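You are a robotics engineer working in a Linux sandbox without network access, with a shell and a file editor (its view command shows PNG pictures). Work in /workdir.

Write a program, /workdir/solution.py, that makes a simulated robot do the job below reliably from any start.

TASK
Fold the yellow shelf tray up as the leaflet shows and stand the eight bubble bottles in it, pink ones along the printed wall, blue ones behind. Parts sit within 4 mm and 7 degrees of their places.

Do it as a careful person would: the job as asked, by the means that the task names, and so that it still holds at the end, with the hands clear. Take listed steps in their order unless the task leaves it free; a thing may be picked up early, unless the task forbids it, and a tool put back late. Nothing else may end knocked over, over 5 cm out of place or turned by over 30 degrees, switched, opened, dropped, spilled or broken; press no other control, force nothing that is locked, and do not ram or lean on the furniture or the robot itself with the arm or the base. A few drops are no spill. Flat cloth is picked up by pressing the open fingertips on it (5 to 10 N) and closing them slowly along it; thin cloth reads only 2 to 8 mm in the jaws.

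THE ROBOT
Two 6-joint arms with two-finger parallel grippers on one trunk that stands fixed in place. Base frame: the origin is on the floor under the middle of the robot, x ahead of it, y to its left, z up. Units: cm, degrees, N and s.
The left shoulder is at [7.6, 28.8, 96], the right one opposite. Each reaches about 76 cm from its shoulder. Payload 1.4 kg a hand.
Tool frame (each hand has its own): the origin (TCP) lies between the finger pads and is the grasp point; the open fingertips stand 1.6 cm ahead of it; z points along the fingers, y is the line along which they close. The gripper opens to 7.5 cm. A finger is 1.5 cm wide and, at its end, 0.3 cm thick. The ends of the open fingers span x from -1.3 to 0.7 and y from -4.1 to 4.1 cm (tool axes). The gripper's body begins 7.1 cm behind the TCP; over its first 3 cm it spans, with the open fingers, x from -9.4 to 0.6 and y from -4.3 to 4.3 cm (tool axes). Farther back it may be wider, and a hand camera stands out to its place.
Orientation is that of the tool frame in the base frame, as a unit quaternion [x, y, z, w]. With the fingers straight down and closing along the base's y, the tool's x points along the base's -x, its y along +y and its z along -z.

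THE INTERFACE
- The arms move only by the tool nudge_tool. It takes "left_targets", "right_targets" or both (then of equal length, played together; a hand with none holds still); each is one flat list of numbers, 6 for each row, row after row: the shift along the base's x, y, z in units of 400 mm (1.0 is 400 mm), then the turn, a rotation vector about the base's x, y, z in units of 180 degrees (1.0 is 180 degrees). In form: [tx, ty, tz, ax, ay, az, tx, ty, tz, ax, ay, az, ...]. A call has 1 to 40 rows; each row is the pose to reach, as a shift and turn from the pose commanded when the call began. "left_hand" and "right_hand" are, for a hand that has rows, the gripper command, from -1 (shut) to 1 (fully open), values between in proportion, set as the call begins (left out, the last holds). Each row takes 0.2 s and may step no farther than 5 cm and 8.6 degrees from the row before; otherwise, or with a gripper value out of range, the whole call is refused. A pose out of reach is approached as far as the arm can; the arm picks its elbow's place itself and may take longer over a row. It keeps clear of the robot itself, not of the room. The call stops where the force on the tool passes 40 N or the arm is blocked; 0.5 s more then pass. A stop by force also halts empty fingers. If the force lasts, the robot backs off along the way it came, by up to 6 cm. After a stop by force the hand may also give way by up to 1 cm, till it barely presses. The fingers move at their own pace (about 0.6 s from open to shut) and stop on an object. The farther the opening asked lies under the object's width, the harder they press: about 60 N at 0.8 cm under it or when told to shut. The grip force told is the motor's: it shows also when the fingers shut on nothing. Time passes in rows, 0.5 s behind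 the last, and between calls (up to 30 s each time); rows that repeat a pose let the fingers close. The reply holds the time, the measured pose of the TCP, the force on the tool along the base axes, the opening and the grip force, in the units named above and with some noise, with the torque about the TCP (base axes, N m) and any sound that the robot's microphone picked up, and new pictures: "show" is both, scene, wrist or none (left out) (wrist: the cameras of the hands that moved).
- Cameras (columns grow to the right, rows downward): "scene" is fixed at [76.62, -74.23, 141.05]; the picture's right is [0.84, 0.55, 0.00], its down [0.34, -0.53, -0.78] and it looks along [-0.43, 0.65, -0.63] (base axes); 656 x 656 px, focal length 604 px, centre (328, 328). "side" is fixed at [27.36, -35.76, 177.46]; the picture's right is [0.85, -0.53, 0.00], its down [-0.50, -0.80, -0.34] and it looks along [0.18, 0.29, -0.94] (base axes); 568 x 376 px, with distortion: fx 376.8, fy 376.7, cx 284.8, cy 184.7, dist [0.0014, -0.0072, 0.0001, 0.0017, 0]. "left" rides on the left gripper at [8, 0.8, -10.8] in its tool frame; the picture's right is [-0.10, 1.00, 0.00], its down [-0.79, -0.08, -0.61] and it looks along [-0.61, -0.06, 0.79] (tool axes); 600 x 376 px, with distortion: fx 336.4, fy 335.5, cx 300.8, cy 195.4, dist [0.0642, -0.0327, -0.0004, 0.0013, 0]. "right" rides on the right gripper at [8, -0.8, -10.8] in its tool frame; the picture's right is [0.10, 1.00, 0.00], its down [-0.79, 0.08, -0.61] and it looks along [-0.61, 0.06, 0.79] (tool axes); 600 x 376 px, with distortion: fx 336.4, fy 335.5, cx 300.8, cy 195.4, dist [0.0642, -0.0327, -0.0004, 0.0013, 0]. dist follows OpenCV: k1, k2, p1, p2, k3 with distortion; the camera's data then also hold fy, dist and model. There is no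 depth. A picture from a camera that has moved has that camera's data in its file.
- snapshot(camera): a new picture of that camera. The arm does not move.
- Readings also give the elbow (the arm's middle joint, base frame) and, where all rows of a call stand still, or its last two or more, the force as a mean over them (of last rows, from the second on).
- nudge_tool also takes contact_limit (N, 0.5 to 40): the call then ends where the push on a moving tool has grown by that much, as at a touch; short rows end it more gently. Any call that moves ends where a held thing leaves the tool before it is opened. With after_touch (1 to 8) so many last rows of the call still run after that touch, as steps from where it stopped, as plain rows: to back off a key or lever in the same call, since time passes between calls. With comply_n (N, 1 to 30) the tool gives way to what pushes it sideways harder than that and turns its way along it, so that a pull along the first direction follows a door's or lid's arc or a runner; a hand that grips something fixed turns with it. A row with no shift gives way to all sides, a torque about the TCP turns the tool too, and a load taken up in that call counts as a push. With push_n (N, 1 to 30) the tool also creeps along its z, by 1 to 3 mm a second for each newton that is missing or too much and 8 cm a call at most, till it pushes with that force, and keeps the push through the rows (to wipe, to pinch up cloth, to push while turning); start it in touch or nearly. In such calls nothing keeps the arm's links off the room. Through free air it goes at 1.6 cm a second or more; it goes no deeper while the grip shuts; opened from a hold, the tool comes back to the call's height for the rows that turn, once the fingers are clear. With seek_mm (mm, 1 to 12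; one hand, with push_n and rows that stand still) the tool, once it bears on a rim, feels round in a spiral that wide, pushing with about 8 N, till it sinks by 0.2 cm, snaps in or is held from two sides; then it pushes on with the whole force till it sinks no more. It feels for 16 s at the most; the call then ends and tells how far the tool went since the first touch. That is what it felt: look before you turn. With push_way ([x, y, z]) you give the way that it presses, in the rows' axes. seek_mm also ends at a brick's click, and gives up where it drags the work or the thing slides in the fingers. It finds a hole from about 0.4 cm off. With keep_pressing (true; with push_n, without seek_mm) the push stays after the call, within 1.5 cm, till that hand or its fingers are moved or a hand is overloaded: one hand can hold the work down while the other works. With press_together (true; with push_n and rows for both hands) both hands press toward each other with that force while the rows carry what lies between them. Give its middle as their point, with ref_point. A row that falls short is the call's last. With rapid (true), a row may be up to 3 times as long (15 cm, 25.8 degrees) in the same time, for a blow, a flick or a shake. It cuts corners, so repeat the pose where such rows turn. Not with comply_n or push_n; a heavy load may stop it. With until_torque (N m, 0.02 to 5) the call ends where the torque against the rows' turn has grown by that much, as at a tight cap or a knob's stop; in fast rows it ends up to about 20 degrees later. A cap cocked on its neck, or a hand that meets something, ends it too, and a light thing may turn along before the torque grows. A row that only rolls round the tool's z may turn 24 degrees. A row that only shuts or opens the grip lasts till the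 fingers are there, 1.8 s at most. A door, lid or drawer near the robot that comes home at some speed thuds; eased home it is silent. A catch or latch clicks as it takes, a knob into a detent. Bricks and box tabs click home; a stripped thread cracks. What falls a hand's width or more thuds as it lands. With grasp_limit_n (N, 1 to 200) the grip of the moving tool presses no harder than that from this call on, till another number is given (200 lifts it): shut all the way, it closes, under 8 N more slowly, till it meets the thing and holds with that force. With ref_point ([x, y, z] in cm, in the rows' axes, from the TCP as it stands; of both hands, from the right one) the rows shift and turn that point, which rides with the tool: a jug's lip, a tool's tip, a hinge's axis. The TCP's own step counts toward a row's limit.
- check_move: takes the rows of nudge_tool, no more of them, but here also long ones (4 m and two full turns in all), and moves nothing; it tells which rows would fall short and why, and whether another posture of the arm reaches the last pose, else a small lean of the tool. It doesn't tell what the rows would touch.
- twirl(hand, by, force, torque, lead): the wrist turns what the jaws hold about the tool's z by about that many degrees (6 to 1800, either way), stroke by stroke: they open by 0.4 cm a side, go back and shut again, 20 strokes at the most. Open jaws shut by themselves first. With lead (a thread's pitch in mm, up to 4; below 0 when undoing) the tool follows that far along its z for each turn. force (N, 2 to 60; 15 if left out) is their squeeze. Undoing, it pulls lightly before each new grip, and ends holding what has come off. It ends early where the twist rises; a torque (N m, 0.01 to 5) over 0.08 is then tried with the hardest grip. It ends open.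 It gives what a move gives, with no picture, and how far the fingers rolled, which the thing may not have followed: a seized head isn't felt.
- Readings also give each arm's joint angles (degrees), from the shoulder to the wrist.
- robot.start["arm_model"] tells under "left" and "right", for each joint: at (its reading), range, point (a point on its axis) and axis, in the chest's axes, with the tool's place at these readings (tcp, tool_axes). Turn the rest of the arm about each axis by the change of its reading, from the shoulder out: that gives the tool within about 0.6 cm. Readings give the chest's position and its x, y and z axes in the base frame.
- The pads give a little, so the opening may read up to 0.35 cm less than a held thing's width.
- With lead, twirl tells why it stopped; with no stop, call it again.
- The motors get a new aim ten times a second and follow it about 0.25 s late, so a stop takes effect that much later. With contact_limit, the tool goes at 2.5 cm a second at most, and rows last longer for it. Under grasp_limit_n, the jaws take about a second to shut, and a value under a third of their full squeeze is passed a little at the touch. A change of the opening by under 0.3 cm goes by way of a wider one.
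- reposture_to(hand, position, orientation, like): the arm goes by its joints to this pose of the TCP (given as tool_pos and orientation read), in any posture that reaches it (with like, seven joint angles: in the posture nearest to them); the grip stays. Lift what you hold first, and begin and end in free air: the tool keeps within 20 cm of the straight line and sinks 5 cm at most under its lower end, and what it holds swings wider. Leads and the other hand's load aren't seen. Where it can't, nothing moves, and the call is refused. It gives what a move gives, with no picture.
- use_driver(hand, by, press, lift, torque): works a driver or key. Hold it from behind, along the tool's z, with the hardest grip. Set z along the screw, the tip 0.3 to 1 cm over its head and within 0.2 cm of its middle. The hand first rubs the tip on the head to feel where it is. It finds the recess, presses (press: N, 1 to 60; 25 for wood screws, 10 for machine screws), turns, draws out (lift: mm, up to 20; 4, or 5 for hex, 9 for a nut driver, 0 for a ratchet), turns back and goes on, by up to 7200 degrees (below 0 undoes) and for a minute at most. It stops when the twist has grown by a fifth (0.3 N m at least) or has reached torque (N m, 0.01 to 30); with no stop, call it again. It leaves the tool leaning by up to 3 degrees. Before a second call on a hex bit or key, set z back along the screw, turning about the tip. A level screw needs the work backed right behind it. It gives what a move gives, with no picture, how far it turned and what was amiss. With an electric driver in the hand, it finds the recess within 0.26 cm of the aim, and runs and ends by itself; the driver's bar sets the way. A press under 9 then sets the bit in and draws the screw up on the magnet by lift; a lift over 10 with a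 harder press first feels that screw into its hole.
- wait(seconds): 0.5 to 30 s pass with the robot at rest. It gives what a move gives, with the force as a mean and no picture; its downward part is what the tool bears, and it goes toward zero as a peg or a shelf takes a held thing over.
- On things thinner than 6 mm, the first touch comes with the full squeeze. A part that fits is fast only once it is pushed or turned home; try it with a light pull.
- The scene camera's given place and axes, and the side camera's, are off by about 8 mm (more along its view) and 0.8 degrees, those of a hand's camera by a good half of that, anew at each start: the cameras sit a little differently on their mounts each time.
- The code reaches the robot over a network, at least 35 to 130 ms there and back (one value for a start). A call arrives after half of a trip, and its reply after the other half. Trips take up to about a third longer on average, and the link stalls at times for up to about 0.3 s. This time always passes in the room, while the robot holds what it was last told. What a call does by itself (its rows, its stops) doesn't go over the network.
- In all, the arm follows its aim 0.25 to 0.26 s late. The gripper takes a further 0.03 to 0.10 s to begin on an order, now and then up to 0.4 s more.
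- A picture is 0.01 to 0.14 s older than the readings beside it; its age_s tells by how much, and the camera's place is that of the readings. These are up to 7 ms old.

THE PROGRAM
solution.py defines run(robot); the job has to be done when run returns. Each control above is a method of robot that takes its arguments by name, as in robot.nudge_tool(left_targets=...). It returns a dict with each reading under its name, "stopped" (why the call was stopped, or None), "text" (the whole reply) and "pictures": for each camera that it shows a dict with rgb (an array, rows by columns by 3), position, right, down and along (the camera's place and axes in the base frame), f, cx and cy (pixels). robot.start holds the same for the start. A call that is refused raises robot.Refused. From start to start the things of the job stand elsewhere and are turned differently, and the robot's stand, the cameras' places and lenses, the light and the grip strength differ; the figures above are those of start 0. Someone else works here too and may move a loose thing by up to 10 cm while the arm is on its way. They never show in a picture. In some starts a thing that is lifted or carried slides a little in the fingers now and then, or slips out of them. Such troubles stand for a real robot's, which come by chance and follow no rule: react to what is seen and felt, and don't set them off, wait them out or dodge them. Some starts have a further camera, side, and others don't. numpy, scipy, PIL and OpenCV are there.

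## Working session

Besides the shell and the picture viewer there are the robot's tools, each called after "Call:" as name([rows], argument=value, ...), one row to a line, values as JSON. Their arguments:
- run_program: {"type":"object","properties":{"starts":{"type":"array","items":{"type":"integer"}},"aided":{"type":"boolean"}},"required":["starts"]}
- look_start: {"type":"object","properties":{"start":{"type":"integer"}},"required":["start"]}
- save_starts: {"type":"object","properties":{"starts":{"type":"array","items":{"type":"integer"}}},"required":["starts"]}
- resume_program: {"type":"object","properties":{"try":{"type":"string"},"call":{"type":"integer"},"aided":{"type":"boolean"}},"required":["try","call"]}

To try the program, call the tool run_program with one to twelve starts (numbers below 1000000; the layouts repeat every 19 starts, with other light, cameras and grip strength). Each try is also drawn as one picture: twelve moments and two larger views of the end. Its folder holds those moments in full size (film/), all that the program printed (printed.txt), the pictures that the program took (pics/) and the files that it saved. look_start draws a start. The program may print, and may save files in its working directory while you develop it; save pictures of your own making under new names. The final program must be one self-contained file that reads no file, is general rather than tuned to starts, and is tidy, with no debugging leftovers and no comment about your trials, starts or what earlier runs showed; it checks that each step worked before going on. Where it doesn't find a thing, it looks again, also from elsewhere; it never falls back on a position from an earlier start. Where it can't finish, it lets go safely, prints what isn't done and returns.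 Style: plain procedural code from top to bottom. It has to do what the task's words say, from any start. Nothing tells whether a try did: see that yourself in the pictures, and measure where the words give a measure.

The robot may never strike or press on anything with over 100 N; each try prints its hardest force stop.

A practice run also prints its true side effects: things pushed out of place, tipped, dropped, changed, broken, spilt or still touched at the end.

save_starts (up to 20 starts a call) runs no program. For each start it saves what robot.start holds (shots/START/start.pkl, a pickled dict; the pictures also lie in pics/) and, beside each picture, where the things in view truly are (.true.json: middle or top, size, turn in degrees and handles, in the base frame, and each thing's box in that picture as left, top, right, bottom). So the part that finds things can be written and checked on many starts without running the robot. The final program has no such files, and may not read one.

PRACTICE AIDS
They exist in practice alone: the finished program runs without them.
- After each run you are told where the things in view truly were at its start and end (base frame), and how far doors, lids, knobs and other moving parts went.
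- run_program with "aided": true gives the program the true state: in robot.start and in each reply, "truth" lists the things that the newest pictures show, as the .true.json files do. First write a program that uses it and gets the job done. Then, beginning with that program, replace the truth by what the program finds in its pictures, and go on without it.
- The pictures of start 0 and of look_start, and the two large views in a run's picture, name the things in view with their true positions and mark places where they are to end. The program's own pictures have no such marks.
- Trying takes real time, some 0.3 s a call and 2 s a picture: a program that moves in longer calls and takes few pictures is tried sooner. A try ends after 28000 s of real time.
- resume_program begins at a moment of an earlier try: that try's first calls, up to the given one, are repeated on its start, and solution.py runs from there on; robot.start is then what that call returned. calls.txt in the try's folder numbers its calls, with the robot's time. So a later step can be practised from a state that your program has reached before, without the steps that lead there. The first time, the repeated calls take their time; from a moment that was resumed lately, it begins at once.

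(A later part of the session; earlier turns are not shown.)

```bash
cd /workdir; cat src/b_w_table.py src/c_moves.py
```

```text
# ---------------------------------------------------------------- the table and the bottles on it

CELL = 0.5
GRID = np.stack(np.meshgrid(np.arange(6, 80, CELL), np.arange(-72, 72, CELL), [TABLE_Z], indexing="ij"), -1)[:, :, 0]
BODY_RADIUS, CAP_RADIUS, BOTTLE_HEIGHT = 2.1, 1.45, 11.8
CAP_COLOUR = {"blue": "red", "pink": "yellow"}


def seen_at(view, image, points, outside=0.0):
    """An image's values where points of the base frame fall in it."""
    points = apply(inverse(hand_camera(view)), points)
    pixels = project(view, points)
    return np.where((points[..., 2] > 3) & (sample(view["covered"], pixels, 1) < 0.5), sample(image, pixels, outside), outside)


def outside_box(points, place, depth, width):
    """How far points lie outside a rectangle that reaches so far from the middle of a tray at place."""
    return (np.abs(apply(inverse(tray_frame(place)), points)[..., :2]) - (depth, width)).max(-1)


def off_blank(points):
    return np.minimum(outside_box(points, S["place"], WALL_EDGE, EAR_EDGE),
                      outside_box(points, S["place"], WALL_HINGE, INNER_EDGE))


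def map_table(views, bottles):
    """For each grid point, the distance to the table's edge or to a thing that is not part of the job."""
    votes, outside = np.zeros(GRID.shape[:2]), off_blank(GRID)
    for hand in HANDS:
        tints = []
        for view in (view for view in views if view["hand"] == hand):
            red, green, blue = np.moveaxis(np.log(cv2.GaussianBlur(view["rgb"].astype(np.float32), (0, 0), 1.5) + 2), -1, 0)
            hidden = cv2.dilate(view["bottle"], np.ones((7, 7))) > 0
            tints.append([seen_at(view, np.where(hidden, np.nan, tint), GRID, np.nan)
                          for tint in (red - blue, 2 * green - red - blue)])
        tints = np.moveaxis(tints, 1, -1)
        around = tints[:, (outside > 1.5) & (outside < 7)].reshape(-1, 2)
        stray = np.linalg.norm(tints - np.nanmedian(around, 0), axis=-1)
        votes += (stray < 0.09).sum(0) - 0.7 * (stray >= 0.09).sum(0)
    free = (votes > 0) | (outside < 0.8)
    for bottle in bottles:
        free |= np.linalg.norm(GRID - bottle["at"], axis=-1) < BODY_RADIUS + 1.5
    free[:int(np.median(ndimage.binary_opening(free, iterations=6)[:, np.abs(GRID[0, :, 1]) < 45].argmax(0)))] = False
    labels, _ = ndimage.label(~free)
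    free |= np.bincount(labels.ravel())[labels] < 20 / CELL ** 2
    labels, _ = ndimage.label(ndimage.binary_opening(free, iterations=3))
    return ndimage.distance_transform_edt(labels == labels.flat[outside.argmin()]) * CELL


def clearance(points):
    cells = (np.asarray(points)[..., :2] - GRID[0, 0, :2]) / CELL
    return sample(S["clearance"], cells[..., ::-1], 0)


def bottle_votes(view, colour, points):
    """How well a bottle standing at each point agrees with a picture, from -1 to 1."""
    shares = []
    for name, heights in ((colour, (0.8, 2.5, 4.5, 6.5)), (CAP_COLOUR[colour], (10.5, 11.6))):
        image = np.where(cv2.dilate(view[name], np.ones((3, 3))) > VIVID, 1.0, view["bottle"] - 1)
        shares.append(np.mean([seen_at(view, image, points + height * UP) for height in heights], 0))
    return 0.2 * np.sum(shares, 0) + 0.6 * np.min(shares, 0)


def bottle_outline(frame):
    """Points of the outline of a bottle posed in a camera's frame: places, tangents, outward ways, on the cap."""
    eye, rows = inverse(frame)[:3, 3], []
    facing = np.degrees(np.arctan2(eye[1], eye[0]))
    for radius, heights in ((BODY_RADIUS, np.linspace(1, 6, 8)), (CAP_RADIUS, (10.1, 10.7, 11.3))):
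        grazing = np.degrees(np.arccos(min(1.0, radius / np.hypot(*eye[:2]))))
        for way in (rot_z(facing + side * grazing)[:, 0] for side in (1, -1)):
            rows += [[*(radius * way + height * UP), *UP, *way] for height in heights]
    for radius, height, side in ((2.0, 0.3, -1), (CAP_RADIUS, 9.62, -1), (CAP_RADIUS - 0.03, BOTTLE_HEIGHT - 0.03, 1)):
        for way in (-side * rot_z(facing + angle)[:, 0] for angle in np.linspace(-55, 55, 7)):
            rows.append([*(radius * way + height * UP), *np.cross(UP, way), *(way + side * UP)])
    rows = np.array(rows)
    return rows[:, :3], rows[:, 3:6], rows[:, 6:], rows[:, 2] > 9


def match_bottle(view, frame, colour, reach):
    """Pair the outline of a bottle posed in the camera's frame with the picture's."""
    points, tangents, outward, on_cap = bottle_outline(frame)
    pixels, normals = edge_normals(view, apply(frame, points), tangents @ frame[:3, :3].T, outward @ frame[:3, :3].T)
    offsets = np.arange(-reach, reach + 0.01, 0.5)

    def along(image, shift):
        return np.nan_to_num(sample(image, pixels[:, None] + (offsets + shift)[..., None] * normals[:, None]))

    def tint(shift):
        return np.where(on_cap[:, None], along(view[CAP_COLOUR[colour]], shift), along(view[colour], shift))

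    step = np.linalg.norm([along(channel, -1) - along(channel, 1) for channel in view["shades"]], axis=0)
    vivid = np.maximum(tint(-3), tint(-0.5 * view["f"] / apply(frame, points)[:, 2:])) > 0.2
    score = (np.minimum(step, 0.3) + 0.2 * step) * np.clip(10 * (np.minimum(tint(-3), 0.3) - tint(3)), 0, 1) * vivid
    best = (score * (1 - 0.5 * np.abs(offsets) / (reach + 1))).argmax(1)
    found = pixels + offsets[best, None] * normals
    good = (score[np.arange(len(best)), best] > 0.08) & (sample(view["covered"], found + 2 * normals, 1) < 0.5)
    return points[good], found[good], normals[good]


def fit_bottle(views, cameras, colour, frame, spread, reaches=(16, 10, 6, 4)):
    """Refine a bottle's pose, each shift and turn within its spread; also gives how many edge points agree."""
    def posed(z):
        return shifted(frame, z * spread, apply(frame, (0, 0, BOTTLE_HEIGHT - 1)))

    def errors(z):
        return np.concatenate([((project(view, apply(inverse(camera) @ posed(z), points)) - found) * normals).sum(1)
                               for view, camera, (points, found, normals) in zip(views, cameras, matches)])

    z = np.zeros(6)
    for reach in reaches:
        matches = [match_bottle(view, inverse(camera) @ posed(z), colour, reach) for view, camera in zip(views, cameras)]
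        z = least_squares(lambda z: np.r_[soften(errors(z) / max(1.5, reach / 3)), z], z, max_nfev=8).x
    return posed(z), (np.abs(errors(z)) < 2.5).sum()


def find_bottles(views, colour, count=4, allowed=True):
    """The upright bottles of a colour that the pictures show, the surest first."""
    votes = ndimage.gaussian_filter(sum(bottle_votes(view, colour, GRID) for view in views), 1.5) * allowed
    bottles = []
    while len(bottles) < count and votes.max() > 0.3:
        point = GRID.reshape(-1, 3)[votes.argmax()]
        showing = [view for view in views if bottle_votes(view, colour, point[None])[0] > 0]
        cameras = [hand_camera(view) for view in showing]
        frame, agreeing = fit_bottle(showing, cameras, colour, pose(point), np.array([2, 2, 0.1, 0, 0, 0]))
        if agreeing >= 14:
            bottles.append({"colour": colour, "at": np.array([*frame[:2, 3], TABLE_Z]), 'dbg': (votes.max(), agreeing, len(showing))})
        votes[np.linalg.norm(GRID - point, axis=-1) < 4] = 0
    return bottles


# ---------------------------------------------------------------- moves in the tray's frame

def tray():
    return tray_frame(S["place"])


def lean(heading, tilt, side=0.0, roll=0.0):
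    """Fingers down, then tipped sideways and toward a heading."""
    return rot_z(heading) @ rot_y(-tilt) @ rot_x(side) @ DOWN @ rot_z(roll)


def at(place, axes, point=TIP):
    """The tool's pose that brings one of its points to a place of the tray's frame."""
    return tray() @ pose(np.array(place, float) - axes @ point, axes)


def where(hand, point=TIP):
    return apply(inverse(tray()) @ tool(hand), point)


def jaw_gap(hand):
    return S["reply"][hand + "_finger_gap"]


def jaw_force(hand):
    return S["reply"][hand + "_grasp_force"]


def wait(seconds):
    S["reply"] = S["robot"].wait(seconds=seconds)


def push(hand, place, axes, point=TIP, force=(0, 0, 0), hold=1, step=0.4, **options):
    """Move a point of the tool to a place, leaning on it with a force."""
    goal = at(place, axes, point)
    bias = bias_for(hand, goal, tray()[:3, :3] @ np.array(force, float), point)
    go(hand, goal, bias=bias, hold=hold, step=step, **options)


def press(hand, axes, point, force, **options):
    """Lean with a force on whatever a point of the tool touches."""
    push(hand, where(hand, point), axes, point, force, **options)


def rise(hand, height, **options):
    go(hand, pose(height * UP) @ aim(hand), **options)


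def settle(hand, goal, within=0.08):
    """Aim past a pose by as much as the soft arm stops short of it."""
    for _ in range(3):
        error = goal[:3, 3] - tool(hand)[:3, 3]
        if np.linalg.norm(error) < within:
            break
        go(hand, pose(aim(hand)[:3, 3] + np.clip(error, -0.8, 0.8), goal[:3, :3]), hold=1)


def rest_pose(hand):
    return pose((27, 36 * SIDE[hand], 97), lean(0, 15))


def travel(hand, goal, level=9.0, **options):
    """Go to a pose by way of a level above the table."""
    start = aim(hand)
    if max(abs(start[1, 3]), abs(goal[1, 3])) > 27:
        level = max(level, 16.0)
    stops = [pose(max(0.0, TABLE_Z + level - end[2, 3]) * UP) @ end for end in (start, goal)]
    if S[hand].get("adrift"):
        go(hand, stops[0])
        resync(hand)
    go(hand, *stops, goal, step=4.0, swing=8.0, **options)


def stand_by(hand, sx=1):
    """Bring the hand's camera over its own end of the tray, where it sees the side sx best."""
    for back in range(12):
        goal = at((min(-3, 8 * sx) - back, 13 * SIDE[hand] - back * SIDE[hand] / 2, 14.5), lean(0, 1 + back, -12 * SIDE[hand]))
        if room(hand, goal) > 3:
            break
    travel(hand, goal, hold=1)
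    go(hand, goal, gap=7.5, hold=1)


def let_go():
    """Open the jaws and bring both hands to rest."""
    S.pop("holder", None)
    for hand in HANDS:
        S[hand]["holds"] = False
    play({hand: [aim(hand)] for hand in HANDS}, {hand: jaw_gap(hand) + 2.5 for hand in HANDS}, hold=3)
    for hand in sorted(HANDS, key=lambda hand: -tool(hand)[2, 3]):
        travel(hand, rest_pose(hand))


def persist(step, *arguments):
    """Do a step; where it goes wrong, let go and begin it anew from what is seen then."""
    for tries_left in range(5, -1, -1):
        try:
            return step(*arguments)
        except Trouble as trouble:
            print("\nRETRY", step.__name__, arguments, trouble)
            if not tries_left:
                raise
            let_go()
```

```bash
cd /workdir; cat src/d0_survey.py src/d_fold.py
```

```text
# ---------------------------------------------------------------- survey

def azimuth(hand, point):
    dx, dy = np.asarray(point)[:2] - S[hand]["points"][0, :2]
    return np.degrees(np.arctan2(dy, dx))


def overview(hand):
    """Pictures of the hand's half of the table."""
    views = []
    for x, y, heading in ((24, 34, 0), (35, 44, -55), (31, 10, -10), (36, 18, 70)):
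        go(hand, pose((x, y * SIDE[hand], 98), lean(heading * SIDE[hand], 0)), step=4.5, swing=8, hold=1, gap=7.5)
        views.append(snap(hand))
    go(hand, rest_pose(hand), step=4.5, swing=8)
    return views


def sight_blank(hand):
    """Close views of the flat blank, each with the camera's pose in the tray's frame."""
    side, sightings, correction = SIDE[hand], [], None
    heading = azimuth(hand, S["place"]) - S["place"][2]
    for ahead, height, tilt, roll in ((-2, 17, 8, 0), (1, 10, 15, -45 * side), (-1, 9, 22, 30 * side), (2, 15, 15, -15 * side)):
        for back in range(20):
            goal = at(rot_z(heading) @ [ahead - back, 0, height + min(0.5 * back, 4)], lean(heading, tilt, roll=roll))
            if room(hand, goal) > 4 and solve(hand, goal)[0][2] > 42:
                break
        go(hand, goal, step=4.5, swing=8, hold=1)
        view = snap(hand)
        camera = hand_camera(view)
        if correction is None:
            correction = tray() @ inverse(tray_frame(search_tray([view])[0]))
        sightings.append(sight(view, correction @ camera))
    go(hand, rest_pose(hand), step=4.5, swing=8)
    return sightings


def survey():
    """Find the blank, the bottles and the free part of the table, and learn the arms' errors on the way."""
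    play({hand: through(hand, [rest_pose(hand)], 4.5, 8) for hand in HANDS}, dict.fromkeys(HANDS, 7.5))
    views = {hand: overview(hand) for hand in HANDS}
    for hand in HANDS:
        S[hand]["mount"], count = fit_mount(views[hand])
    views = [dict(view, covered=mask_hands(view)) for hand in HANDS for view in views[hand]]
    S["place"], score = search_tray(views)
    if score < 0.4:
        raise Trouble("the blank is not in sight")
    close = sight_blank("left") + sight_blank("right")
    calibrate([sighting for sighting in close if sighting["agreeing"] > 70])
    sightings = [sighting for sighting in close + [sight(view, hand_camera(view)) for view in views] if sighting["agreeing"] > 70]
    misfit = calibrate(sightings)
    print('rms', misfit, len(sightings), S["place"], S['left']['offsets'], S['right']['offsets'])
    if misfit > 2 or len(sightings) < 8:
        raise Trouble("the pictures of the blank do not agree")
    views += [sighting["view"] for sighting in close]
    S["bottles"] = find_bottles(views, "blue") + find_bottles(views, "pink")
    S["clearance"] = map_table(views, S["bottles"])
    return views


def find_tray():
    """Look for the tray all over the table."""
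    let_go()
    S["place"], score = search_tray(overview("left") + overview("right"))
    if score < 0.4:
        raise Trouble("the tray is not in sight")


def inspect(hand, guesses=None, sx=1):
    """Look at the tray from above the hand's own end, and search for it if it is not there."""
    for _ in range(3):
        stand_by(hand, sx)
        if "holder" in S:
            feel_tray()
        angles = dict(S["angles"])
        if look(hand, guesses=guesses) > 0.35:
            if "holder" in S:
                note_grasp()
            return
        S["angles"], held = angles, "holder" in S
        find_tray()
        if held:
            break
    raise Trouble("the tray does not look as it should")


# ---------------------------------------------------------------- long walls

WALL_HEIGHT = WALL_EDGE - WALL_HINGE


def on_wall(sx, y, angle, height=WALL_HEIGHT):
    angle = np.radians(angle)
    return np.array([sx * (WALL_HINGE + height * np.cos(angle)), y, CARD / 2 + height * np.sin(angle)])


def astride(hand, sx, roll):
    """Jaws across a long wall, leaning to the hand's own side and rolled outward."""
    return rot_y(roll * sx) @ lean(-90 * SIDE[hand], 35)


def fingertip(hand, sx, gap):
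    """The tip of the finger on the side sx of a hand astride a long wall."""
    return TIP + [0, sx * SIDE[hand] * gap / 2, 0]


def touch_wall_edge(hand, sx, y, roll):
    axes, outer = astride(hand, sx, roll), fingertip(hand, sx, 7.2)
    travel(hand, at((sx * 11, y, 0.8), axes, outer), level=2.5, gap=7.2, hold=1, grasp_limit_n=200)
    push(hand, (sx * 11, y, -0.1), axes, outer, (0, 0, -3))
    for force in (5, 7):
        push(hand, where(hand, outer) - [sx * 0.7, 0, 0], axes, outer, (-sx * force, 0, -2))
        note('touch', hand, tip=outer)
        if sx * where(hand, outer)[0] < WALL_EDGE + 0.25:
            break


def prise_wall(hand, sx, y):
    """One finger pins the floor while the other lifts the wall's edge, to give the crease a first set."""
    touch_wall_edge(hand, sx, y, 5)
    inner, force = fingertip(hand, -sx, 7.2), (-sx * 10, 0, -19)
    push(hand, [*where(hand, inner)[:2], 0.2], astride(hand, sx, 2), inner, (-sx * 7, 0, -13), swing=1)
    asked, reached = jaw_gap(hand), 0
    for roll in (1, 0, -3, -6, -8, -10, -12, -15, -18, -21):
        if jaw_force(hand) < 11.5 + roll / 8 and jaw_gap(hand) > 5.4:
            asked -= 0.32
        inner = fingertip(hand, -sx, jaw_gap(hand))
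        press(hand, astride(hand, sx, roll), inner, force, swing=1.2, gap=asked, hold=1 if roll > -6 else 6)
        note(roll, hand)
        if roll < -1 and jaw_force(hand) < 2:
            break
        reached = -roll
    else:
        wait(5)
        press(hand, astride(hand, sx, -12), inner, (-sx * 5, 0, -15), swing=2)
    press(hand, astride(hand, sx, -5), inner, (0, 0, -5), swing=3, gap=7.5)
    rise(hand, 1, hold=1)
    note('rest', hand, True)
    return reached


def sweep_wall(hand, sx, y):
    """Carry the edge of a wall that stands clear of the table up its arc."""
    touch_wall_edge(hand, sx, y, 10)
    outer, angle = fingertip(hand, sx, 7.2), 20
    for _ in range(16):
        place = [on_wall(sx, y, min(angle + 20, 85))[0], y, min(on_wall(sx, y, angle + 14)[2] - 1.7, 2.3)]
        axes = astride(hand, sx, min(10, (90 - angle) / 4))
        push(hand, place, axes, outer, (-sx * min(8, 11 - angle / 12), 0, 1.5 - angle / 25), step=0.3, hold=3)
        reach = sx * where(hand, outer)[0] - WALL_HINGE - 1.5 * sx * axes[0, 2] - 0.1
        angle = max(angle + 3, np.degrees(np.arccos(np.clip(reach / WALL_HEIGHT, -1, 1))))
        note(round(angle), hand)
        if angle > 72:
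            break
    wait(3)
    push(hand, on_wall(sx, y, 90, 2.2) - [sx * 1.6, 0, 0], astride(hand, sx, 0), force=(-sx * 2, 0, -1))
    note('back', hand)


def pinch_wall(hand, sx, y, angle):
    push(hand, on_wall(sx, y, angle, 2.0), astride(hand, sx, 90 - angle), force=(0, 0, -2), step=0.3,
         gap=0, grasp_limit_n=70, hold=6)
    note('pinch', hand, tip=TIP)
    if not 0.08 < jaw_gap(hand) < 0.8:
        raise Trouble("the wall is not in the jaws")
    S["angles"]["wall", sx] = wall_in_hand(hand, sx)
    S["holder"], S[hand]["holds"] = (hand, sx), True
    note_grasp()


def wall_in_hand(hand, sx):
    """Take the tray's place from the wall in the jaws; gives the wall's angle."""
    held = inverse(tray()) @ tool(hand)
    normal, point = held[:3, 1] * np.sign(held[0, 1]), apply(held, TIP)
    yaw = np.degrees(np.arctan2(normal[1], normal[0]))
    foot = point + rot_z(yaw) @ [(point[2] - CARD / 2) * normal[2] / np.hypot(*normal[:2]), 0, 0]
    middle = foot - rot_z(yaw) @ [sx * WALL_HINGE, foot[1], 0]
    S["place"] = np.array([*apply(tray(), middle)[:2], S["place"][2] + yaw])
    return 90 + sx * np.degrees(np.arcsin(normal[2]))


def about_hinge(sx, degrees):
    """The motion that folds a long wall further by some degrees."""
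    point, swing = np.array([sx * WALL_HINGE, 0, CARD / 2]), rot_y(-sx * degrees)
    return tray() @ pose(point - swing @ point, swing) @ inverse(tray())


def bear(hand, goal, force, **options):
    """Go to a pose while leaning with a force given in the tray's axes."""
    go(hand, goal, bias=bias_for(hand, goal, tray()[:3, :3] @ np.array(force, float)), **options)


def holder_axes(hand, sx):
    """How the other hand leans while it holds the floor for a hand that raises a wall."""
    choices = [lean(0, tilt + 8 * sx, 25 * SIDE[hand]) for tilt in (7, 12, 17, 22, 27)]
    return max(choices, key=lambda axes: min(15, *(room(OTHER[hand], at((0, 0, z), axes)) for z in (0, 9))))


def hold_floor(hand, axes, force):
    travel(hand, at((0, 0, 1.4), axes), gap=0, grasp_limit_n=200)
    push(hand, (0, 0, CARD), axes, force=(0, 0, -9))
    press(hand, axes, TIP, force)


def lift_wall(hand, sx):
    """Bring a wall that still lies low upright and into the jaws, while the other hand holds the floor."""
    name, y, place = ("wall", sx), 5.5 * SIDE[hand], S["place"]
    hold_floor(OTHER[hand], holder_axes(hand, sx), (4 * sx, 0, -15))
    for _ in range(8):
        travel(hand, at((sx * 8, y, 6), astride(hand, sx, 5)), level=18 if where(hand)[2] > 15 else 6, gap=7.2, hold=1)
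        if look(hand, guesses=span(name, 0, 45)) < 0.35 or np.linalg.norm((S["place"] - place)[:2]) > 2.5:
            raise Trouble("the tray has moved")
        if S["angles"][name] > 15:
            break
        prise_wall(hand, sx, y)
    sweep_wall(hand, sx, y)
    pinch_wall(hand, sx, y, 90)
    travel(OTHER[hand], at((0, -12 * SIDE[hand], 14), lean(0, 15, 25 * SIDE[hand])))


def raise_wall(hand, sx):
    """Raise a long wall, bring the tray to where the arm has room, and bend the wall on until it stays upright."""
    name = ("wall", sx)
    inspect(hand, span(name, 0, 110), sx)
    if S["angles"][name] < 45:
        lift_wall(hand, sx)
    else:
        take_wall(hand, sx, 5.5)
    move_tray(S["bending place"])
    for angle in (105, 120, 132, 140, 147):
        set_tray(angle, 7, step=0.4)
        note(angle, hand)
    wait(8)
    drop_wall()
    inspect(hand, span(name, 0, 110), sx)
    if S["angles"][name] < 78:
        raise Trouble("a long wall did not stay up")


def free_margin(place, points):
    """How far the table stays free round some points of a tray at a place, up to what is needed."""
    return min(3.0, clearance(apply(tray_frame(place), np.c_[points, np.zeros(len(points))])).min())


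def roomiest(y, yaw, points):
    """The place for the tray, within the arms' best reach, that leaves these points the most free table."""
    places = [np.array([x, y, yaw], float) for x in range(36, 45)]
    return max(places, key=lambda place: free_margin(place, points) - 0.1 * abs(place[0] - 41))


def plan_walls():
    """Choose the hand that raises the walls, the wall to begin with, and where to do the rest."""
    plans = []
    for hand in HANDS:
        for sx in (-1, 1):
            side, y = SIDE[hand], 5.5 * SIDE[hand]
            poses = [at((sx * 8, y, 8), astride(hand, sx, 5)),
                     at((sx * 11, y, 0), astride(hand, sx, 10), fingertip(hand, sx, 7.2)),
                     at((sx * 4.5, y, 0.2), astride(hand, sx, -21), fingertip(hand, -sx, 6))]
            holding = at((0, 0, 0), holder_axes(hand, sx))
            spare = min(room(OTHER[hand], holding), *(room(hand, goal) for goal in poses))
            flat = [(-sx * x, sy * y) for x, y in ((11.5, 5.5), (10.2, 12.7), (8.5, 15.2), (5, 21), (-5, 21), (-5.5, 15)) for sy in (1, -1)]
            place = roomiest(-4 * side, 17 * side, flat)
            margins = [free_margin(stop, flat) for stop in np.linspace(S["place"], place, 5)]
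            score = min(spare, 18) / 3 + 2 * free_margin(S["place"], [(sx * 11.5, y)]) + margins[-1] + 2 * np.mean(margins)
            score -= 20 * (not allowed(hand, *poses)) + abs(place[2] - S["place"][2]) / 40
            print(hand, sx, round(spare), place, np.round(margins,1), round(score,1))
            plans.append((score, hand, sx, place))
    _, hand, sx, S["bending place"] = max(plans, key=lambda plan: plan[0])
    S["work"] = roomiest(0, 0, [(sx * x, sy * y) for x, y in ((9, 14), (7, 24)) for sx in (1, -1) for sy in (1, -1)])
    return hand, sx


# ---------------------------------------------------------------- holding the tray by a long wall

def take_wall(hand, sx, out=4.0):
    y, angle = out * SIDE[hand], S["angles"]["wall", sx]
    axes = astride(hand, sx, 90 - angle)
    travel(hand, at(on_wall(sx, y, angle, 6.5), axes), gap=4.5, grasp_limit_n=200)
    push(hand, on_wall(sx, y, angle, 2.0), axes, step=1.0)
    pinch_wall(hand, sx, y, angle)


def note_grasp():
    """Remember how the holding hand sits on its wall, as if that stood upright."""
    hand, sx = S["holder"]
    S["grasp"] = inverse(tray()) @ about_hinge(sx, 90 - S["angles"]["wall", sx]) @ tool(hand)


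def holding_pose():
    sx = S["holder"][1]
    return about_hinge(sx, S["angles"]["wall", sx] - 90) @ tray() @ S["grasp"]


def set_tray(angle, force=8, step=1.2):
    """Press the tray on the table at its place, with the wall in the hand at an angle."""
    hand, sx = S["holder"]
    S["angles"]["wall", sx] = angle
    bear(hand, holding_pose(), (0, 0, -force), step=step, swing=3, hold=1)


def move_tray(place):
    set_tray(88, 3)
    S["place"] = np.array(place, float)
    set_tray(88, 3)


def feel_tray():
    """Let the tray's place follow the hand that holds it."""
    now, meant = tool(S["holder"][0]), holding_pose()
    yaw = np.degrees(rotvec(now[:3, :3] @ meant[:3, :3].T)[2])
    middle = apply(now, TIP) + rot_z(yaw) @ (tray()[:3, 3] - apply(meant, TIP))
    S["place"] = np.array([*middle[:2], S["place"][2] + yaw])


def drop_wall():
    set_tray(87, 2, step=0.6)
    feel_tray()
    hand, _ = S.pop("holder")
    S[hand]["holds"] = False
    go(hand, aim(hand), gap=3.5, hold=2)
    rise(hand, 7)


# ---------------------------------------------------------------- ears

def on_ear(sx, sy, angle):
    """Where the fingertip stands to hold an ear at an angle, and the way it pushes."""
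    frame = panel_frames({**S["angles"], ("ear", sx, sy): angle})["ear", sx, sy]
    way = unit(frame[:3, 2] * [1, 1, 0])
    touch = apply(frame, (sx * (WALL_HINGE + 4.0), sy * (EAR_HINGE + 3.2), 0))
    middle = touch - way * (1.4 * abs(way[0]) + 0.8 * abs(way[1]))
    return np.array([middle[0], middle[1] - sy * 0.4, touch[2] - 2.4]), way


def bend_ear(hand, sx, goal):
    sy, axes, point = SIDE[hand], lean(0, 15 + 5 * sx, -15 * SIDE[hand]), np.array([0.05, 0, 1.6])
    angles = np.arange(-30, 181, 5)
    places = np.array([on_ear(sx, sy, angle)[0] for angle in angles])
    travel(hand, at(places[0], axes, point), level=9, gap=0, grasp_limit_n=200)
    go(hand, *[at(place, axes, point) for place in places[2:26:2]], step=1.0)
    target = 100
    for _ in range(9):
        feel_tray()
        angle = angles[np.linalg.norm(places[:, :2] - where(hand, point)[:2], axis=1).argmin()]
        note(angle, hand)
        if angle >= goal:
            break
        target = min(target + 18, goal + 50, angle + 50)
        place, way = on_ear(sx, sy, min(target, goal + 5))
        push(hand, place, axes, point, way * (2 + max(0, target - goal) / 12), step=0.5)
    wait(7)
    note('held', hand)
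    go(hand, *[at(on_ear(sx, sy, angle)[0], axes, point) for angle in (120, 100, 70)], step=0.8, hold=1)
    rise(hand, 6)
    note('rest', hand, True)


def fold_ear(hand, sx):
    """Push an ear in at the hand's own end, while the other hand holds its wall."""
    name = ("ear", sx, SIDE[hand])
    inspect(hand, span(name, -15, 150), sx)
    take_wall(OTHER[hand], sx)
    move_tray(S["work"])
    set_tray(86)
    inspect(hand, sx=sx)
    for goal in (142 - 3 * sx, 150, 155):
        if S["angles"][name] < 80:
            bend_ear(hand, sx, goal)
            inspect(hand, span(name, -15, 150), sx)
    drop_wall()
    if S["angles"][name] < 75:
        raise Trouble("an ear did not stay in")
```

```bash
cd /workdir; cat src/e_ends.py src/f_bottles.py src/g_run.py
```

```text
# ---------------------------------------------------------------- end walls

def tipped(sy, degrees, lift):
    """The holding hand's pose with the tray tipped about its end sy."""
    held, swing = inverse(tray()) @ holding_pose(), rot_x(-sy * degrees)
    point = apply(held, TIP)
    height = lift + (swing @ (point - [0, sy * END_HINGE, 0]))[2]
    return at((point[0], point[1] - sy * degrees / 25, height), swing @ held[:3, :3])


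def end_angles(sy, outer, top, inner):
    return {("outer", sy): outer, ("top", sy): top, ("inner", sy): inner}


def end_guesses(sy):
    """An end flap lying low, rolled over and sprung back, or latched."""
    low = [end_angles(sy, outer, 1.5, 1.5) for outer in np.arange(1, 60, 3)]
    sprung = [end_angles(sy, outer, 43, inner) for outer in range(40, 75, 4) for inner in (50, 57, 64)]
    return [end_angles(sy, 89.5, 88, 91), *low, *sprung]


def crease_end(hand):
    """Tip the tray so that the table bends the end flap up far enough for the fingers."""
    sy, holder = SIDE[hand], OTHER[hand]
    inspect(hand, end_guesses(sy))
    take_wall(holder, -1)
    move_tray(S["work"] - [0, 3 * sy, -10 * sy])
    travel(hand, rest_pose(hand))
    go(holder, tipped(sy, 0, 1.0))
    go(holder, *[tipped(sy, angle, 0.7) for angle in (20, 35, 45, 58)], step=1.2, swing=4, hold=1)
    scene(holder); note('tipped', holder, True)
    wait(7)
    go(holder, *[tipped(sy, angle, 1.0) for angle in (45, 30, 15, 0)], step=1.5, swing=5, hold=1)
    move_tray(S["work"])
    drop_wall()
    inspect(hand, end_guesses(sy))
    if S["angles"]["outer", sy] < 12:
        raise Trouble("an end flap still lies flat")


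# Outer wall, top and inner wall angles; jaw gap, outward lean of the hand, force.
RAISE_FLAP = ((40, 6, 6, 0, 15, 2), (55, 12, 12, 0, 15, 2), (72, 20, 20, 1.5, 20, 3), (84, 30, 30, 3, 20, 3),
              (86, 38, 38, 4.5, 20, 4), (86, 46, 46, 4.5, 20, 5), (88, 54, 54, 4.3, 20, 6))
RETAKE_FLAP = ((52, 42, 50, 4.5, 20, 1), (68, 44, 55, 4.5, 20, 3), (86, 50, 58, 4.5, 20, 4))
ROLL_FLAP = ((88, 62, 62, 3.8, 15, 6), (90, 70, 70, 3.0, 8, 4), (90, 78, 78, 2.0, 0, 3))


def roll_end(hand):
    """Lead the end flap over the ears with one finger while the other comes down outside the wall."""
    sy, axes = SIDE[hand], lean(0, 10, -15 * SIDE[hand])
    if S["angles"]["top", sy] < 25:
        stages = RAISE_FLAP + ROLL_FLAP
        travel(hand, at((-2, sy * 22, 1.2), axes), gap=0, grasp_limit_n=200)
        for y, z in ((19.8, 1.5), (18.7, 3.3)):
            push(hand, (-2, sy * y, z), axes, force=(0, -sy * 2, 1))
    else:
        stages = RETAKE_FLAP + ROLL_FLAP
        travel(hand, at((-2, sy * 13.5, 7.5), axes), gap=4.5, grasp_limit_n=200)
    for outer, top, inner, gap, side, force in stages:
        feel_tray()
        flap = panel_frames({**S["angles"], **end_angles(sy, outer, top, inner)})["inner", sy]
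        push(hand, apply(flap, (-2, sy * (INNER_HINGE + 3), -0.15)), lean(0, 10, -side * sy),
             inner_tip(hand, gap), force * flap[:3, 2], step=0.5, gap=gap, hold=2)


def inner_tip(hand, gap):
    return TIP - [0, SIDE[hand] * gap / 2, 0]


def press_tabs(hand):
    """Hold the inner wall upright with one finger and press on the rim with the other until the tabs click."""
    sy, clicks = SIDE[hand], S["clicks"]
    push(hand, (-2, sy * 10.0, 3.2), lean(0, 10), gap=1.5, hold=3)
    push(hand, (-2, sy * 10.2, 3.3), lean(0, 10), gap=0.75, hold=8)
    for gap, side, heading in ((1.3, 4, 0), (2.0, 8, 0), (2.8, 11, 0), (3.6, 14, 0), (4.4, 16, 8), (5.2, 18, 20),
                               (5.2, 27, 45), (5.2, 33, 60), (5.2, 33, 77)):
        feel_tray()
        axes = lean(-sy * heading, 10 - heading / 8, sy * side)
        push(hand, (-2, sy * 9.75, 3.3), axes, inner_tip(hand, gap), (0, sy * 7, 0), gap=gap, swing=4)
    lower, upper = inner_tip(hand, gap), inner_tip(hand, -gap) - [0.8, 0, 0]
    for attempt in range(3):
        if attempt:
            push(hand, (*where(hand, lower)[:2], 3.7), axes, lower, (0, sy * 10, 4), step=0.15, hold=3)
        for force, hold in ((8, 3), (20, 3), (29, 18)):
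            push(hand, (*where(hand, upper)[:2], 5.4), axes, upper, (0, sy * 6, -force), hold=hold)
        full(hand,attempt)
        if S["clicks"] > clicks:
            break
    push(hand, where(hand, upper) + [0, -sy * 0.6, 1], axes, upper)
    rise(hand, 6)
    return S["clicks"] > clicks


def close_end(hand):
    sy = SIDE[hand]
    inspect(hand, end_guesses(sy))
    take_wall(OTHER[hand], -1, 6.5)
    move_tray(S["work"] - [0, 2 * sy, 0])
    set_tray(89, force=10)
    inspect(hand)
    for _ in range(3):
        if S["angles"]["outer", sy] < 82:
            roll_end(hand)
            press_tabs(hand)
            inspect(hand, end_guesses(sy))
    drop_wall()
    if S["angles"]["outer", sy] < 82:
        raise Trouble("an end wall did not stay shut")


# ---------------------------------------------------------------- bottles

CAP_HEIGHT, CAP_POINT = 10.7, np.array([-0.15, 0, 0.7])
STANDING = np.array([0.4, 0.4, 0.1, 0, 0, 0])
DANGLING = np.array([0.1, 0.1, 0.1, 0.012, 0.012, 0])
OVER_TABLE, OVER_WALLS, OVER_BOTTLES = 1.2, 6.3, 13.3
SLOTS = [(colour, np.array([x, y, CARD])) for colour, x in (("blue", 2.55), ("pink", -2.55)) for y in (2.4, -2.4, 7.2, -7.2)]


def hand_for(point):
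    return "left" if point[1] > 0 else "right"


def on_cap(point, axes, lift=0.0):
    """The tool's pose with its jaws round the cap of a bottle that stands at a point."""
    return pose(point + (CAP_HEIGHT + lift) * UP - axes @ CAP_POINT, axes)


def over_cap(point, axes):
    return on_cap(point, axes) @ pose(-5.5 * UP)


def grip_plan(hand, source, target, heading, lift):
    """The tool's axes for taking a bottle and for setting it down that leave the joints the most room."""
    def poses(point, axes):
        return [over_cap(point, axes), on_cap(point, axes), on_cap(point, axes, lift)]

    plans = []
    for tilt in (15, 10, 20, 5, 25, 0, 30, -5, 35, -10):
        far = lean(heading, tilt)
        for share in (1, 0.5, 0):
            near = lean(share * azimuth(hand, source), tilt)
            goals = poses(source, near) + poses(target, far)
            spare = min(room(hand, goal) for goal in goals)
            if spare > 0 and allowed(hand, *goals):
                if spare > 8:
                    return near, far
                plans.append((spare, near, far))
    if not plans:
        raise Trouble("a bottle is out of reach")
    return max(plans, key=lambda plan: plan[0])[1:]


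def recount_bottles():
    """Look all over the table for the bottles that are not in the tray yet."""
    views, placed = overview("left") + overview("right"), [bottle for bottle in S["bottles"] if "slot" in bottle]
    S["bottles"] = placed
    for colour in CAP_COLOUR:
        missing = 4 - sum(bottle["colour"] == colour for bottle in placed)
        S["bottles"] = S["bottles"] + find_bottles(views, colour, missing, outside_box(GRID, S["place"], 6, 11) > 0)


def grip_cap(hand, point, axes, gap):
    """Come down from over a bottle and grip its cap."""
    goal = on_cap(point, axes)
    go(hand, goal @ pose(-3 * UP), step=1.2, gap=gap, hold=1)
    settle(hand, goal @ pose(-3 * UP), 0.2)
    go(hand, aim(hand) @ pose(3 * UP), step=1.0, hold=1)
    settle(hand, goal, 0.12)
    go(hand, aim(hand), gap=0, hold=4)
    if not 2.2 < jaw_gap(hand) < 3.4:
        raise Trouble("a cap is not in the jaws")
    S[hand]["holds"] = True


def take_bottle(hand, bottle, axes):
    """Look at a bottle from close by and grip it; gives its pose in the tool's frame."""
    travel(hand, over_cap(bottle["at"], axes), level=16, gap=7.5, hold=1, grasp_limit_n=200)
    seen = find_bottles([snap(hand)], bottle["colour"], 1, np.linalg.norm(GRID - bottle["at"], axis=-1) < 3.5)
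    if not seen:
        let_go()
        recount_bottles()
        raise Trouble("a bottle was not where it had been seen")
    bottle["at"] = seen[0]["at"]
    grip_cap(hand, bottle["at"], axes, 5.5)
    view = snap(hand)
    dump('grip', view, bottle["colour"], pose(bottle["at"]))
    frame, agreeing = fit_bottle([view], [hand_camera(view)], bottle["colour"], pose(bottle["at"]), STANDING)
    print('gap', jaw_gap(hand), agreeing, apply(inverse(tool(hand)) @ frame, CAP_HEIGHT * UP), end='')
    return inverse(tool(hand)) @ frame


def in_jaws(hand, colour, held):
    """Where the carried bottle sits in the tool's frame now, in case it has slid."""
    view = snap(hand)
    dump('jaws', view, colour, tool(hand) @ held)
    frame, agreeing = fit_bottle([view], [hand_camera(view)], colour, tool(hand) @ held, DANGLING, (8, 6, 4))
    slid, count = fit_bottle([view], [hand_camera(view)], colour, tool(hand) @ held, 6 * DANGLING, (35, 25, 16, 10, 6, 4))
    frame = slid if count > agreeing + 7 else frame
    change = inverse(tool(hand) @ held) @ frame
    print(' in jaws', agreeing, count, change[:3, 3], np.degrees(rotvec(change[:3, :3]))[:2], end='')
    return inverse(tool(hand)) @ frame


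def standing(point, axes, held):
    """The tool's pose, with about these axes, that stands the held bottle upright at a point."""
    tip = np.cross(axes @ held[:3, 2], UP)
    axes = from_rotvec(tip) @ axes
    return pose(point - axes @ held[:3, 3], axes)


def lower(hand, point, axes, held, heights):
    """Let a bottle down in steps, making up at each for what the soft arm missed; false if it meets something."""
    offset = np.zeros(3)
    for height in heights:
        goal = standing(point + height * UP, axes, held)
        go(hand, pose(offset) @ goal, step=1.0, hold=1)
        miss = goal[:3, 3] - tool(hand)[:3, 3]
        offset = offset + np.clip(miss, -0.4, 0.4) * [0.8, 0.8, 0.5]
        if miss[2] < -0.6:
            return False
    return True


def set_down(hand, point, axes, held):
    lower(hand, point, axes, held, (1.1, 0.9, 0.7, 0.5, 0.3, 0.15, 0.0))
    print(' down', apply(tool(hand), held[:3, 3]) - point, end='')
    S[hand]["holds"] = False
    go(hand, aim(hand), gap=4.2, hold=3)
    go(hand, aim(hand) @ pose(-5.5 * UP), step=1.5)


def spacing(points, bottle):
    """The distance from points to the nearest other bottle."""
    others = [other["at"][:2] for other in S["bottles"] if other is not bottle] + [(0, 0)]
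    return np.linalg.norm(points[..., None, :2] - others, axis=-1).min(-1)


def reach(hand, points):
    return np.linalg.norm(points[..., :2] - S[hand]["points"][0, :2], axis=-1)


def route(hand, bottle, goal):
    """A corner and a height for carrying a bottle: just over the table, wherever there is a free way."""
    def margins(points):
        walls = outside_box(points, S["place"], 5.8, 10.7) - 3 if S["angles"]["wall", 1] > 45 else 1 + 0 * points[..., 0]
        return np.array([spacing(points, bottle) - 5.5, walls, clearance(points) - 4, 54 - reach(hand, points),
                         reach(hand, points) - 26])

    start, corners = bottle["at"], GRID[::4, ::4].reshape(-1, 3)
    shares = np.linspace(0, 1, 30)[:, None, None]
    needed = np.minimum(margins(np.array([start, goal])).min(1), 0) - 0.1
    free = np.all([margins(end + shares * (corners - end)).min(1) > needed[:, None] for end in (start, goal)], (0, 1))
    lengths = np.linalg.norm(corners - start, axis=1) + np.linalg.norm(corners - goal, axis=1)
    if not free.any():
        return (start + goal) / 2, OVER_BOTTLES
    return corners[free][lengths[free].argmin()], OVER_TABLE


def bring(hand, bottle, goal, heading):
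    """Take a bottle and carry it to just over a point; gives the tool's axes there and the bottle's pose in the tool."""
    corner, lift = route(hand, bottle, goal)
    near, far = grip_plan(hand, bottle["at"], goal, heading, max(lift, OVER_WALLS))
    print('\nbring', bottle['colour'], bottle["at"][:2], corner[:2], goal[:2], lift, round(np.degrees(np.arccos(-near[2, 2]))), end=' ')
    held = take_bottle(hand, bottle, near)
    share = np.linalg.norm(corner - bottle["at"]) / (np.linalg.norm(corner - bottle["at"]) + np.linalg.norm(corner - goal))
    swing = rot_z(share * np.degrees(rotvec(far @ near.T)[2]))
    rise(hand, lift, step=1.5)
    go(hand, standing(corner + lift * UP, swing @ near, held), standing(goal + lift * UP, far, held),
       standing(goal + OVER_TABLE * UP, far, held), step=2.0, swing=5, hold=1)
    bottle["at"] = goal
    return far, in_jaws(hand, bottle["colour"], held)


def crowding(points):
    """How far points lie inside the room that the folding needs."""
    way = [outside_box(points, place, 16, 27) for place in np.linspace(S["place"], S["bending place"], 4)]
    return -np.min([*way, outside_box(points, S["work"], 17, 33)], 0)


def move_aside(bottle):
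    """Stand a bottle on the nearest free spot outside that room."""
    hand = hand_for(bottle["at"])
    margin = np.min([S["clearance"] - 6, spacing(GRID, bottle) - 7.5, -crowding(GRID) - 2, reach(hand, GRID) - 24,
                     53 - reach(hand, GRID), GRID[..., 1] * SIDE[hand]], 0)
    spot = GRID.reshape(-1, 3)[(np.minimum(margin, 0) - 0.01 * np.linalg.norm(GRID - bottle["at"], axis=-1)).argmax()]
    set_down(hand, spot, *bring(hand, bottle, spot, azimuth(hand, spot)))


def clear_room():
    """Move the bottles that stand where the hands will work, the outer ones first."""
    for bottle in sorted(S["bottles"], key=lambda bottle: -abs(bottle["at"][1])):
        if crowding(bottle["at"]) > 0:
            move_aside(bottle)
    for hand in HANDS:
        travel(hand, rest_pose(hand))


def view_slots(hand):
    """Look into the tray from above, and find the tray and the bottles in the hand's half of it anew."""
    if apart(aim(OTHER[hand]), rest_pose(OTHER[hand]))[0] > 1:
        travel(OTHER[hand], rest_pose(OTHER[hand]))
    travel(hand, at((-3.5, 6 * SIDE[hand], 20), lean(0, 3, -5 * SIDE[hand])), level=16, gap=7.5, hold=1)
    view = snap(hand)
    S["angles"] = {name: 87.7 if name[0] in ("wall", "top") else 89.7 for name in FOLDS}
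    dump('slots', view)
    cameras, share = fit_tray([view], [hand_camera(view)], (24, 14, 8, 4, 3))
    print('\n slots', round(share, 2), S["place"], end=' ')
    if share < 0.3:
        find_tray()
        raise Trouble("the tray has moved")
    for bottle in S["bottles"]:
        if "slot" in bottle:
            bottle["at"] = apply(tray(), bottle["slot"] + bottle["error"])
            if bottle["slot"][1] * SIDE[hand] > 0:
                frame, agreeing = fit_bottle([view], cameras, bottle["colour"], pose(bottle["at"]), STANDING)
                bottle["at"] = frame[:3, 3]
                bottle["error"] = (apply(inverse(tray()), bottle["at"]) - bottle["slot"]) * [1, 1, 0]
                print(agreeing, bottle["error"][:2], terror(bottle["slot"]), end='; ')


def fill_slot(colour, slot):
    """Bring the nearest bottle of a colour to its place in the tray."""
    if sum(bottle["colour"] == colour for bottle in S["bottles"]) < 4:
        recount_bottles()
    loose = [bottle for bottle in S["bottles"] if bottle["colour"] == colour and "slot" not in bottle]
    if not loose:
        raise Trouble(f"a {colour} bottle is missing")
    target = apply(tray(), slot)
    bottle = min(loose, key=lambda bottle: np.linalg.norm(bottle["at"] - target) + 99 * (bottle["at"][1] * slot[1] < 0))
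    hand = hand_for(bottle["at"])
    view_slots(hand)
    sy, target = np.sign(slot[1]), apply(tray(), slot - S[hand]["drift"])
    gate = apply(tray(), (slot[0] - 0.5, 14.3 * sy, 0))
    axes, held = bring(hand, bottle, gate, S["place"][2])
    inside = target + tray()[:3, 1] * sy * (0.5 if abs(slot[1]) < 5 else -0.1)
    lift = OVER_WALLS if spacing(np.linspace(gate, inside, 12), bottle).min() > 4.4 else OVER_BOTTLES
    go(hand, *[standing(point + lift * UP, axes, held) for point in (gate, inside - 0.3 * tray()[:3, 0])], step=2.0)
    if not lower(hand, inside, axes, held, (lift - 0.4, 5.6, 3.5, 1.5)):
        go(hand, *[standing(point + lift * UP, axes, held) for point in (inside, gate)], step=1.5)
        set_down(hand, gate, axes, held)
        raise Trouble("a bottle did not go into the tray")
    set_down(hand, target, axes, held)
    bottle.update(slot=slot, error=np.zeros(3), at=target)
    view_slots(hand)
    S[hand]["drift"] = np.clip(S[hand]["drift"] + 0.6 * bottle["error"], -0.4, 0.4)


def nudge_bottle(hand, bottle):
    """Grip a bottle that stands beside its place in the tray, and set it down again."""
    axes = lean(S["place"][2], 12)
    travel(hand, over_cap(bottle["at"], axes), level=15, gap=4.5, hold=1)
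    grip_cap(hand, bottle["at"], axes, 4.5)
    held = inverse(tool(hand)) @ pose(bottle["at"])
    held[1, 3] -= apply(held, CAP_HEIGHT * UP)[1]
    print('\n nudge', bottle['slot'][:2], end='')
    rise(hand, 1.0)
    set_down(hand, apply(tray(), bottle["slot"]), axes, held)
    bottle["error"] = np.zeros(3)


def align_bottles(hand, within):
    """Put right the bottles in the hand's half of the tray that stand farthest off their places."""
    for _ in range(3):
        placed = [bottle for bottle in S["bottles"] if "slot" in bottle and bottle["slot"][1] * SIDE[hand] > 0]
        worst = max(placed, key=lambda bottle: np.linalg.norm(bottle["error"]))
        if np.linalg.norm(worst["error"]) < within:
            return
        nudge_bottle(hand, worst)
        view_slots(hand)


# ---------------------------------------------------------------- the job

def begin_walls():
    """Make room, and raise the first long wall."""
    if "first wall" in S:
        inspect(S["wall hand"], span(("wall", S["first wall"]), 0, 110), S["first wall"])
    if "first wall" not in S or S["angles"]["wall", S["first wall"]] < 15:
        S["wall hand"], S["first wall"] = plan_walls()
    clear_room()
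    raise_wall(S["wall hand"], S["first wall"])


def raise_walls():
    persist(begin_walls)
    persist(raise_wall, S["wall hand"], -S["first wall"])


def fold_ears():
    for hand in HANDS:
        for sx in (1, -1):
            persist(fold_ear, hand, sx)


def fold_ends():
    for hand in HANDS:
        persist(crease_end, hand)
    checkpoint('crease')
    for hand in HANDS:
        persist(close_end, hand)


def fill_tray():
    for colour, slot in SLOTS:
        persist(fill_slot, colour, slot)
        persist(align_bottles, hand_for(slot), 0.2)
```

```bash
cd /workdir; cat dev/x_dev.py dev/e44.py dev/e48.py; ls runs | tail -5; df -h /workdir | tail -1
```

```text
import pickle, base64, zlib
np.set_printoptions(suppress=True,precision=2,linewidth=200)
class Counting:
    def __init__(s,r,n=0): s.r=r; s.n=n; s.start=r.start; s.Refused=r.Refused
    def __getattr__(s,k):
        f=getattr(s.r,k)
        def g(*a,**kw):
            s.n+=1; out=f(*a,**kw)
            if out.get('stopped') and not ('left the tool' in out['stopped']): print('\n  STOP call',s.n,out['stopped'])
            if 'out of reach' in out['text']: print('\n  SHORT call',s.n,[l for l in out['text'].split('\n') if 'out of reach' in l])
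            if 'heard' in out['text']: print('\n  SOUND call',s.n,[l for l in out['text'].split('\n') if 'heard' in l])
            return out
        return g
def checkpoint(name):
    d={k:v for k,v in S.items() if k not in('robot','reply')}; d['n']=S['robot'].n
    pickle.dump(d,open(f'ck_{name}.pkl','wb')); print('\ncheckpoint',name,'call',d['n'])
def restore(robot):
    S.update(pickle.loads(zlib.decompress(base64.b64decode(STATE)))); S['robot']=Counting(robot,S['n']); S['reply']=robot.start
    for h in HANDS: S[h]['offsets']=np.r_[S[h]['offsets'],0,0,0,0][:11]; S[h].setdefault('drift',np.zeros(3))
def truth(r=None):
    r=r or S['reply']; o={}
    for t in r.get('truth',[]):
        if 'yellow' in t['name']:
            n=''.join(w[0] for w in t['name'].split()[3:])
            o[n or 'T']=t['now'] if n else (t['centre'],t['yaw'],t['tilt'])
    return o
KEYS={'fw':('wall',-1),'bw':('wall',1),'lfe':('ear',-1,1),'rfe':('ear',-1,-1),'lbe':('ear',1,1),'rbe':('ear',1,-1),'low':('outer',1),'row':('outer',-1),'lwt':('top',1),'rwt':('top',-1),'liw':('inner',1),'riw':('inner',-1)}
LAST={}
def Ft(h): return np.array(S['reply'][h+'_force'])@tray()[:3,:3]
def note(tag,h,end=False,tip=None):
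    t=truth(); ch=' '.join(f'{k}={v}' for k,v in t.items() if (LAST.get(k)!=v if k=='T' else abs(v-LAST.get(k,0))>.9)); LAST.update({k:v for k,v in t.items() if f'{k}=' in ch})
    print(f' [{tag} {ch} g{jaw_gap(h)}/{jaw_force(h):.0f} F'+','.join(f'{v:.0f}' for v in Ft(h))+(' H'+','.join(f'{v:.0f}' for v in Ft(OTHER[h])) if np.abs(S[OTHER[h]]['bias']).max()>0 else '')+(f' {where(h,tip)}' if tip is not None else '')+']',end='\n' if end else '')
def scene(h='left',show='scene'):
    S['reply']=S['robot'].nudge_tool(**{h+'_targets':[0.]*6},show=show)
OFF=np.array([.13,.96,1.1])
def tlook():
    scene(); t=truth()
    if 'T' in t: S['place']=np.array([*t['T'][0][:2],t['T'][1]+90])+OFF
    for k,v in t.items():
        if k!='T': S['angles'][KEYS[k]]=v
_track=track; NAME={v:k for k,v in KEYS.items()}
def track(views,spans=None):
    import copy
    if 'robot' not in S: return _track(views,spans)
    st=copy.deepcopy({k:v for k,v in S.items() if k not in('robot','reply')}); sup=_track(views,spans); t=truth()
    pickle.dump(([{k:v for k,v in w.items() if k not in('light','yellow','card','covered','blue','pink','red','bottle','shades')} for w in views],st,spans,{**LAST,**t}),open(f"v_{S['robot'].n}.pkl",'wb'))
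    print(f"\n look{S['robot'].n} {sup:.2f}",S['place'],('d',S['place']-[*t['T'][0][:2],t['T'][1]+90]) [1] if 'T' in t else '',' '.join(f"{NAME[k]}={v:.0f}/{t.get(NAME[k],'')}" for k,v in S['angles'].items() if k in (spans or [{}])[0] or abs(v-t.get(NAME[k],v))>4))
    return sup
def guard(f):
    def run(robot):
        try: f(robot)
        except Trouble as e: print('TROUBLE',e)
    return run
def keep(name,views):
    views=[{k:v for k,v in w.items() if k not in('light','yellow','card','covered','blue','pink','red','bottle','shades')} for w in views]
    pickle.dump((views,{k:v for k,v in S.items() if k not in('robot','reply')},truth()),open(f'v_{name}.pkl','wb'))
def adrift(h):
    S[h].update(bias=np.zeros(6),command=reading(h,S['reply']),adrift=True); S[h]['joints']=joints_now(h)
def full(h,tag):
    o={}; e='r' if h=='right' else 'l'
    scene(h,'wrist'); o.update(truth())
    if e+'iw' not in o: scene(OTHER[h],'wrist'); o.update(truth())
    print(' |',tag,[o.get(k) for k in(e+'ow',e+'wt',e+'iw')],jaw_gap(h),round(jaw_force(h)),Ft(h).round(0),where(h)[1:],end='')
    return o.get(e+'wt',0)
def btruth(tag,p,frame=None):
    c=[t for t in S['reply'].get('truth',[]) if 'bottle' in t['name']]
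    if not c: return
    t=min(c,key=lambda t:np.linalg.norm(np.array(t['centre'][:2])-p[:2]))
    mid=p+5.9*UP if frame is None else apply(frame,5.9*UP)
    print(f' <{tag}',mid-t['centre'],t['tilt'],end='> ')
def check(h,*goals):
    base=S[h]['command']; rows=[]; j=S[h]['joints']
    for g in goals:
        j,miss=solve(h,g); row=forward(h,j)[0]
        rows+=[float(v) for v in np.r_[(row[:3,3]-base[:3,3])/40,rotvec(row[:3,:3]@base[:3,:3].T)/np.pi]]
    return S['robot'].r.check_move(**{h+'_targets':rows})
def terror(slot):
    T=[t for t in S['reply'].get('truth',[]) if t['name']=='yellow shelf tray']; B=[t for t in S['reply'].get('truth',[]) if 'bottle' in t['name']]
    if not T or not B: return ''
    e=apply(inverse(tray_frame([*T[0]['centre'][:2],T[0]['yaw']+90])),np.array([b['centre'] for b in B]))[:,:2]-slot[:2]
    return e[np.linalg.norm(e,axis=1).argmin()]
def begin(robot):
    S.update(robot=Counting(robot),reply=robot.start,clicks=0,angles=dict.fromkeys(FOLDS,0.)); load_arms(robot.start)
def stages(names):
    for n in names.split():
        if n=='survey': persist(survey)
        else: globals()[n]()
        checkpoint(n); print('clock',S['reply']['clock'])
def dump(tag,view,*more):
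    import copy
    if 'robot' not in S: return
    st=copy.deepcopy({k:v for k,v in S.items() if k not in('robot','reply')})
    pickle.dump(([{k:v for k,v in view.items() if k not in('light','yellow','card','covered','blue','pink','red','bottle','shades')}],st,more,S['reply'].get('truth')),open(f"{tag}_{S['robot'].n}.pkl",'wb'))
@guard
def run(robot):
    begin(robot); stages('survey raise_walls')
@guard
def run(robot):
    restore(robot)
    stages('fill_tray')
101_start19
102_start19
103_start19
104_start19
105_start19
/dev/vda        252G  3.8G   78G   5% /
```

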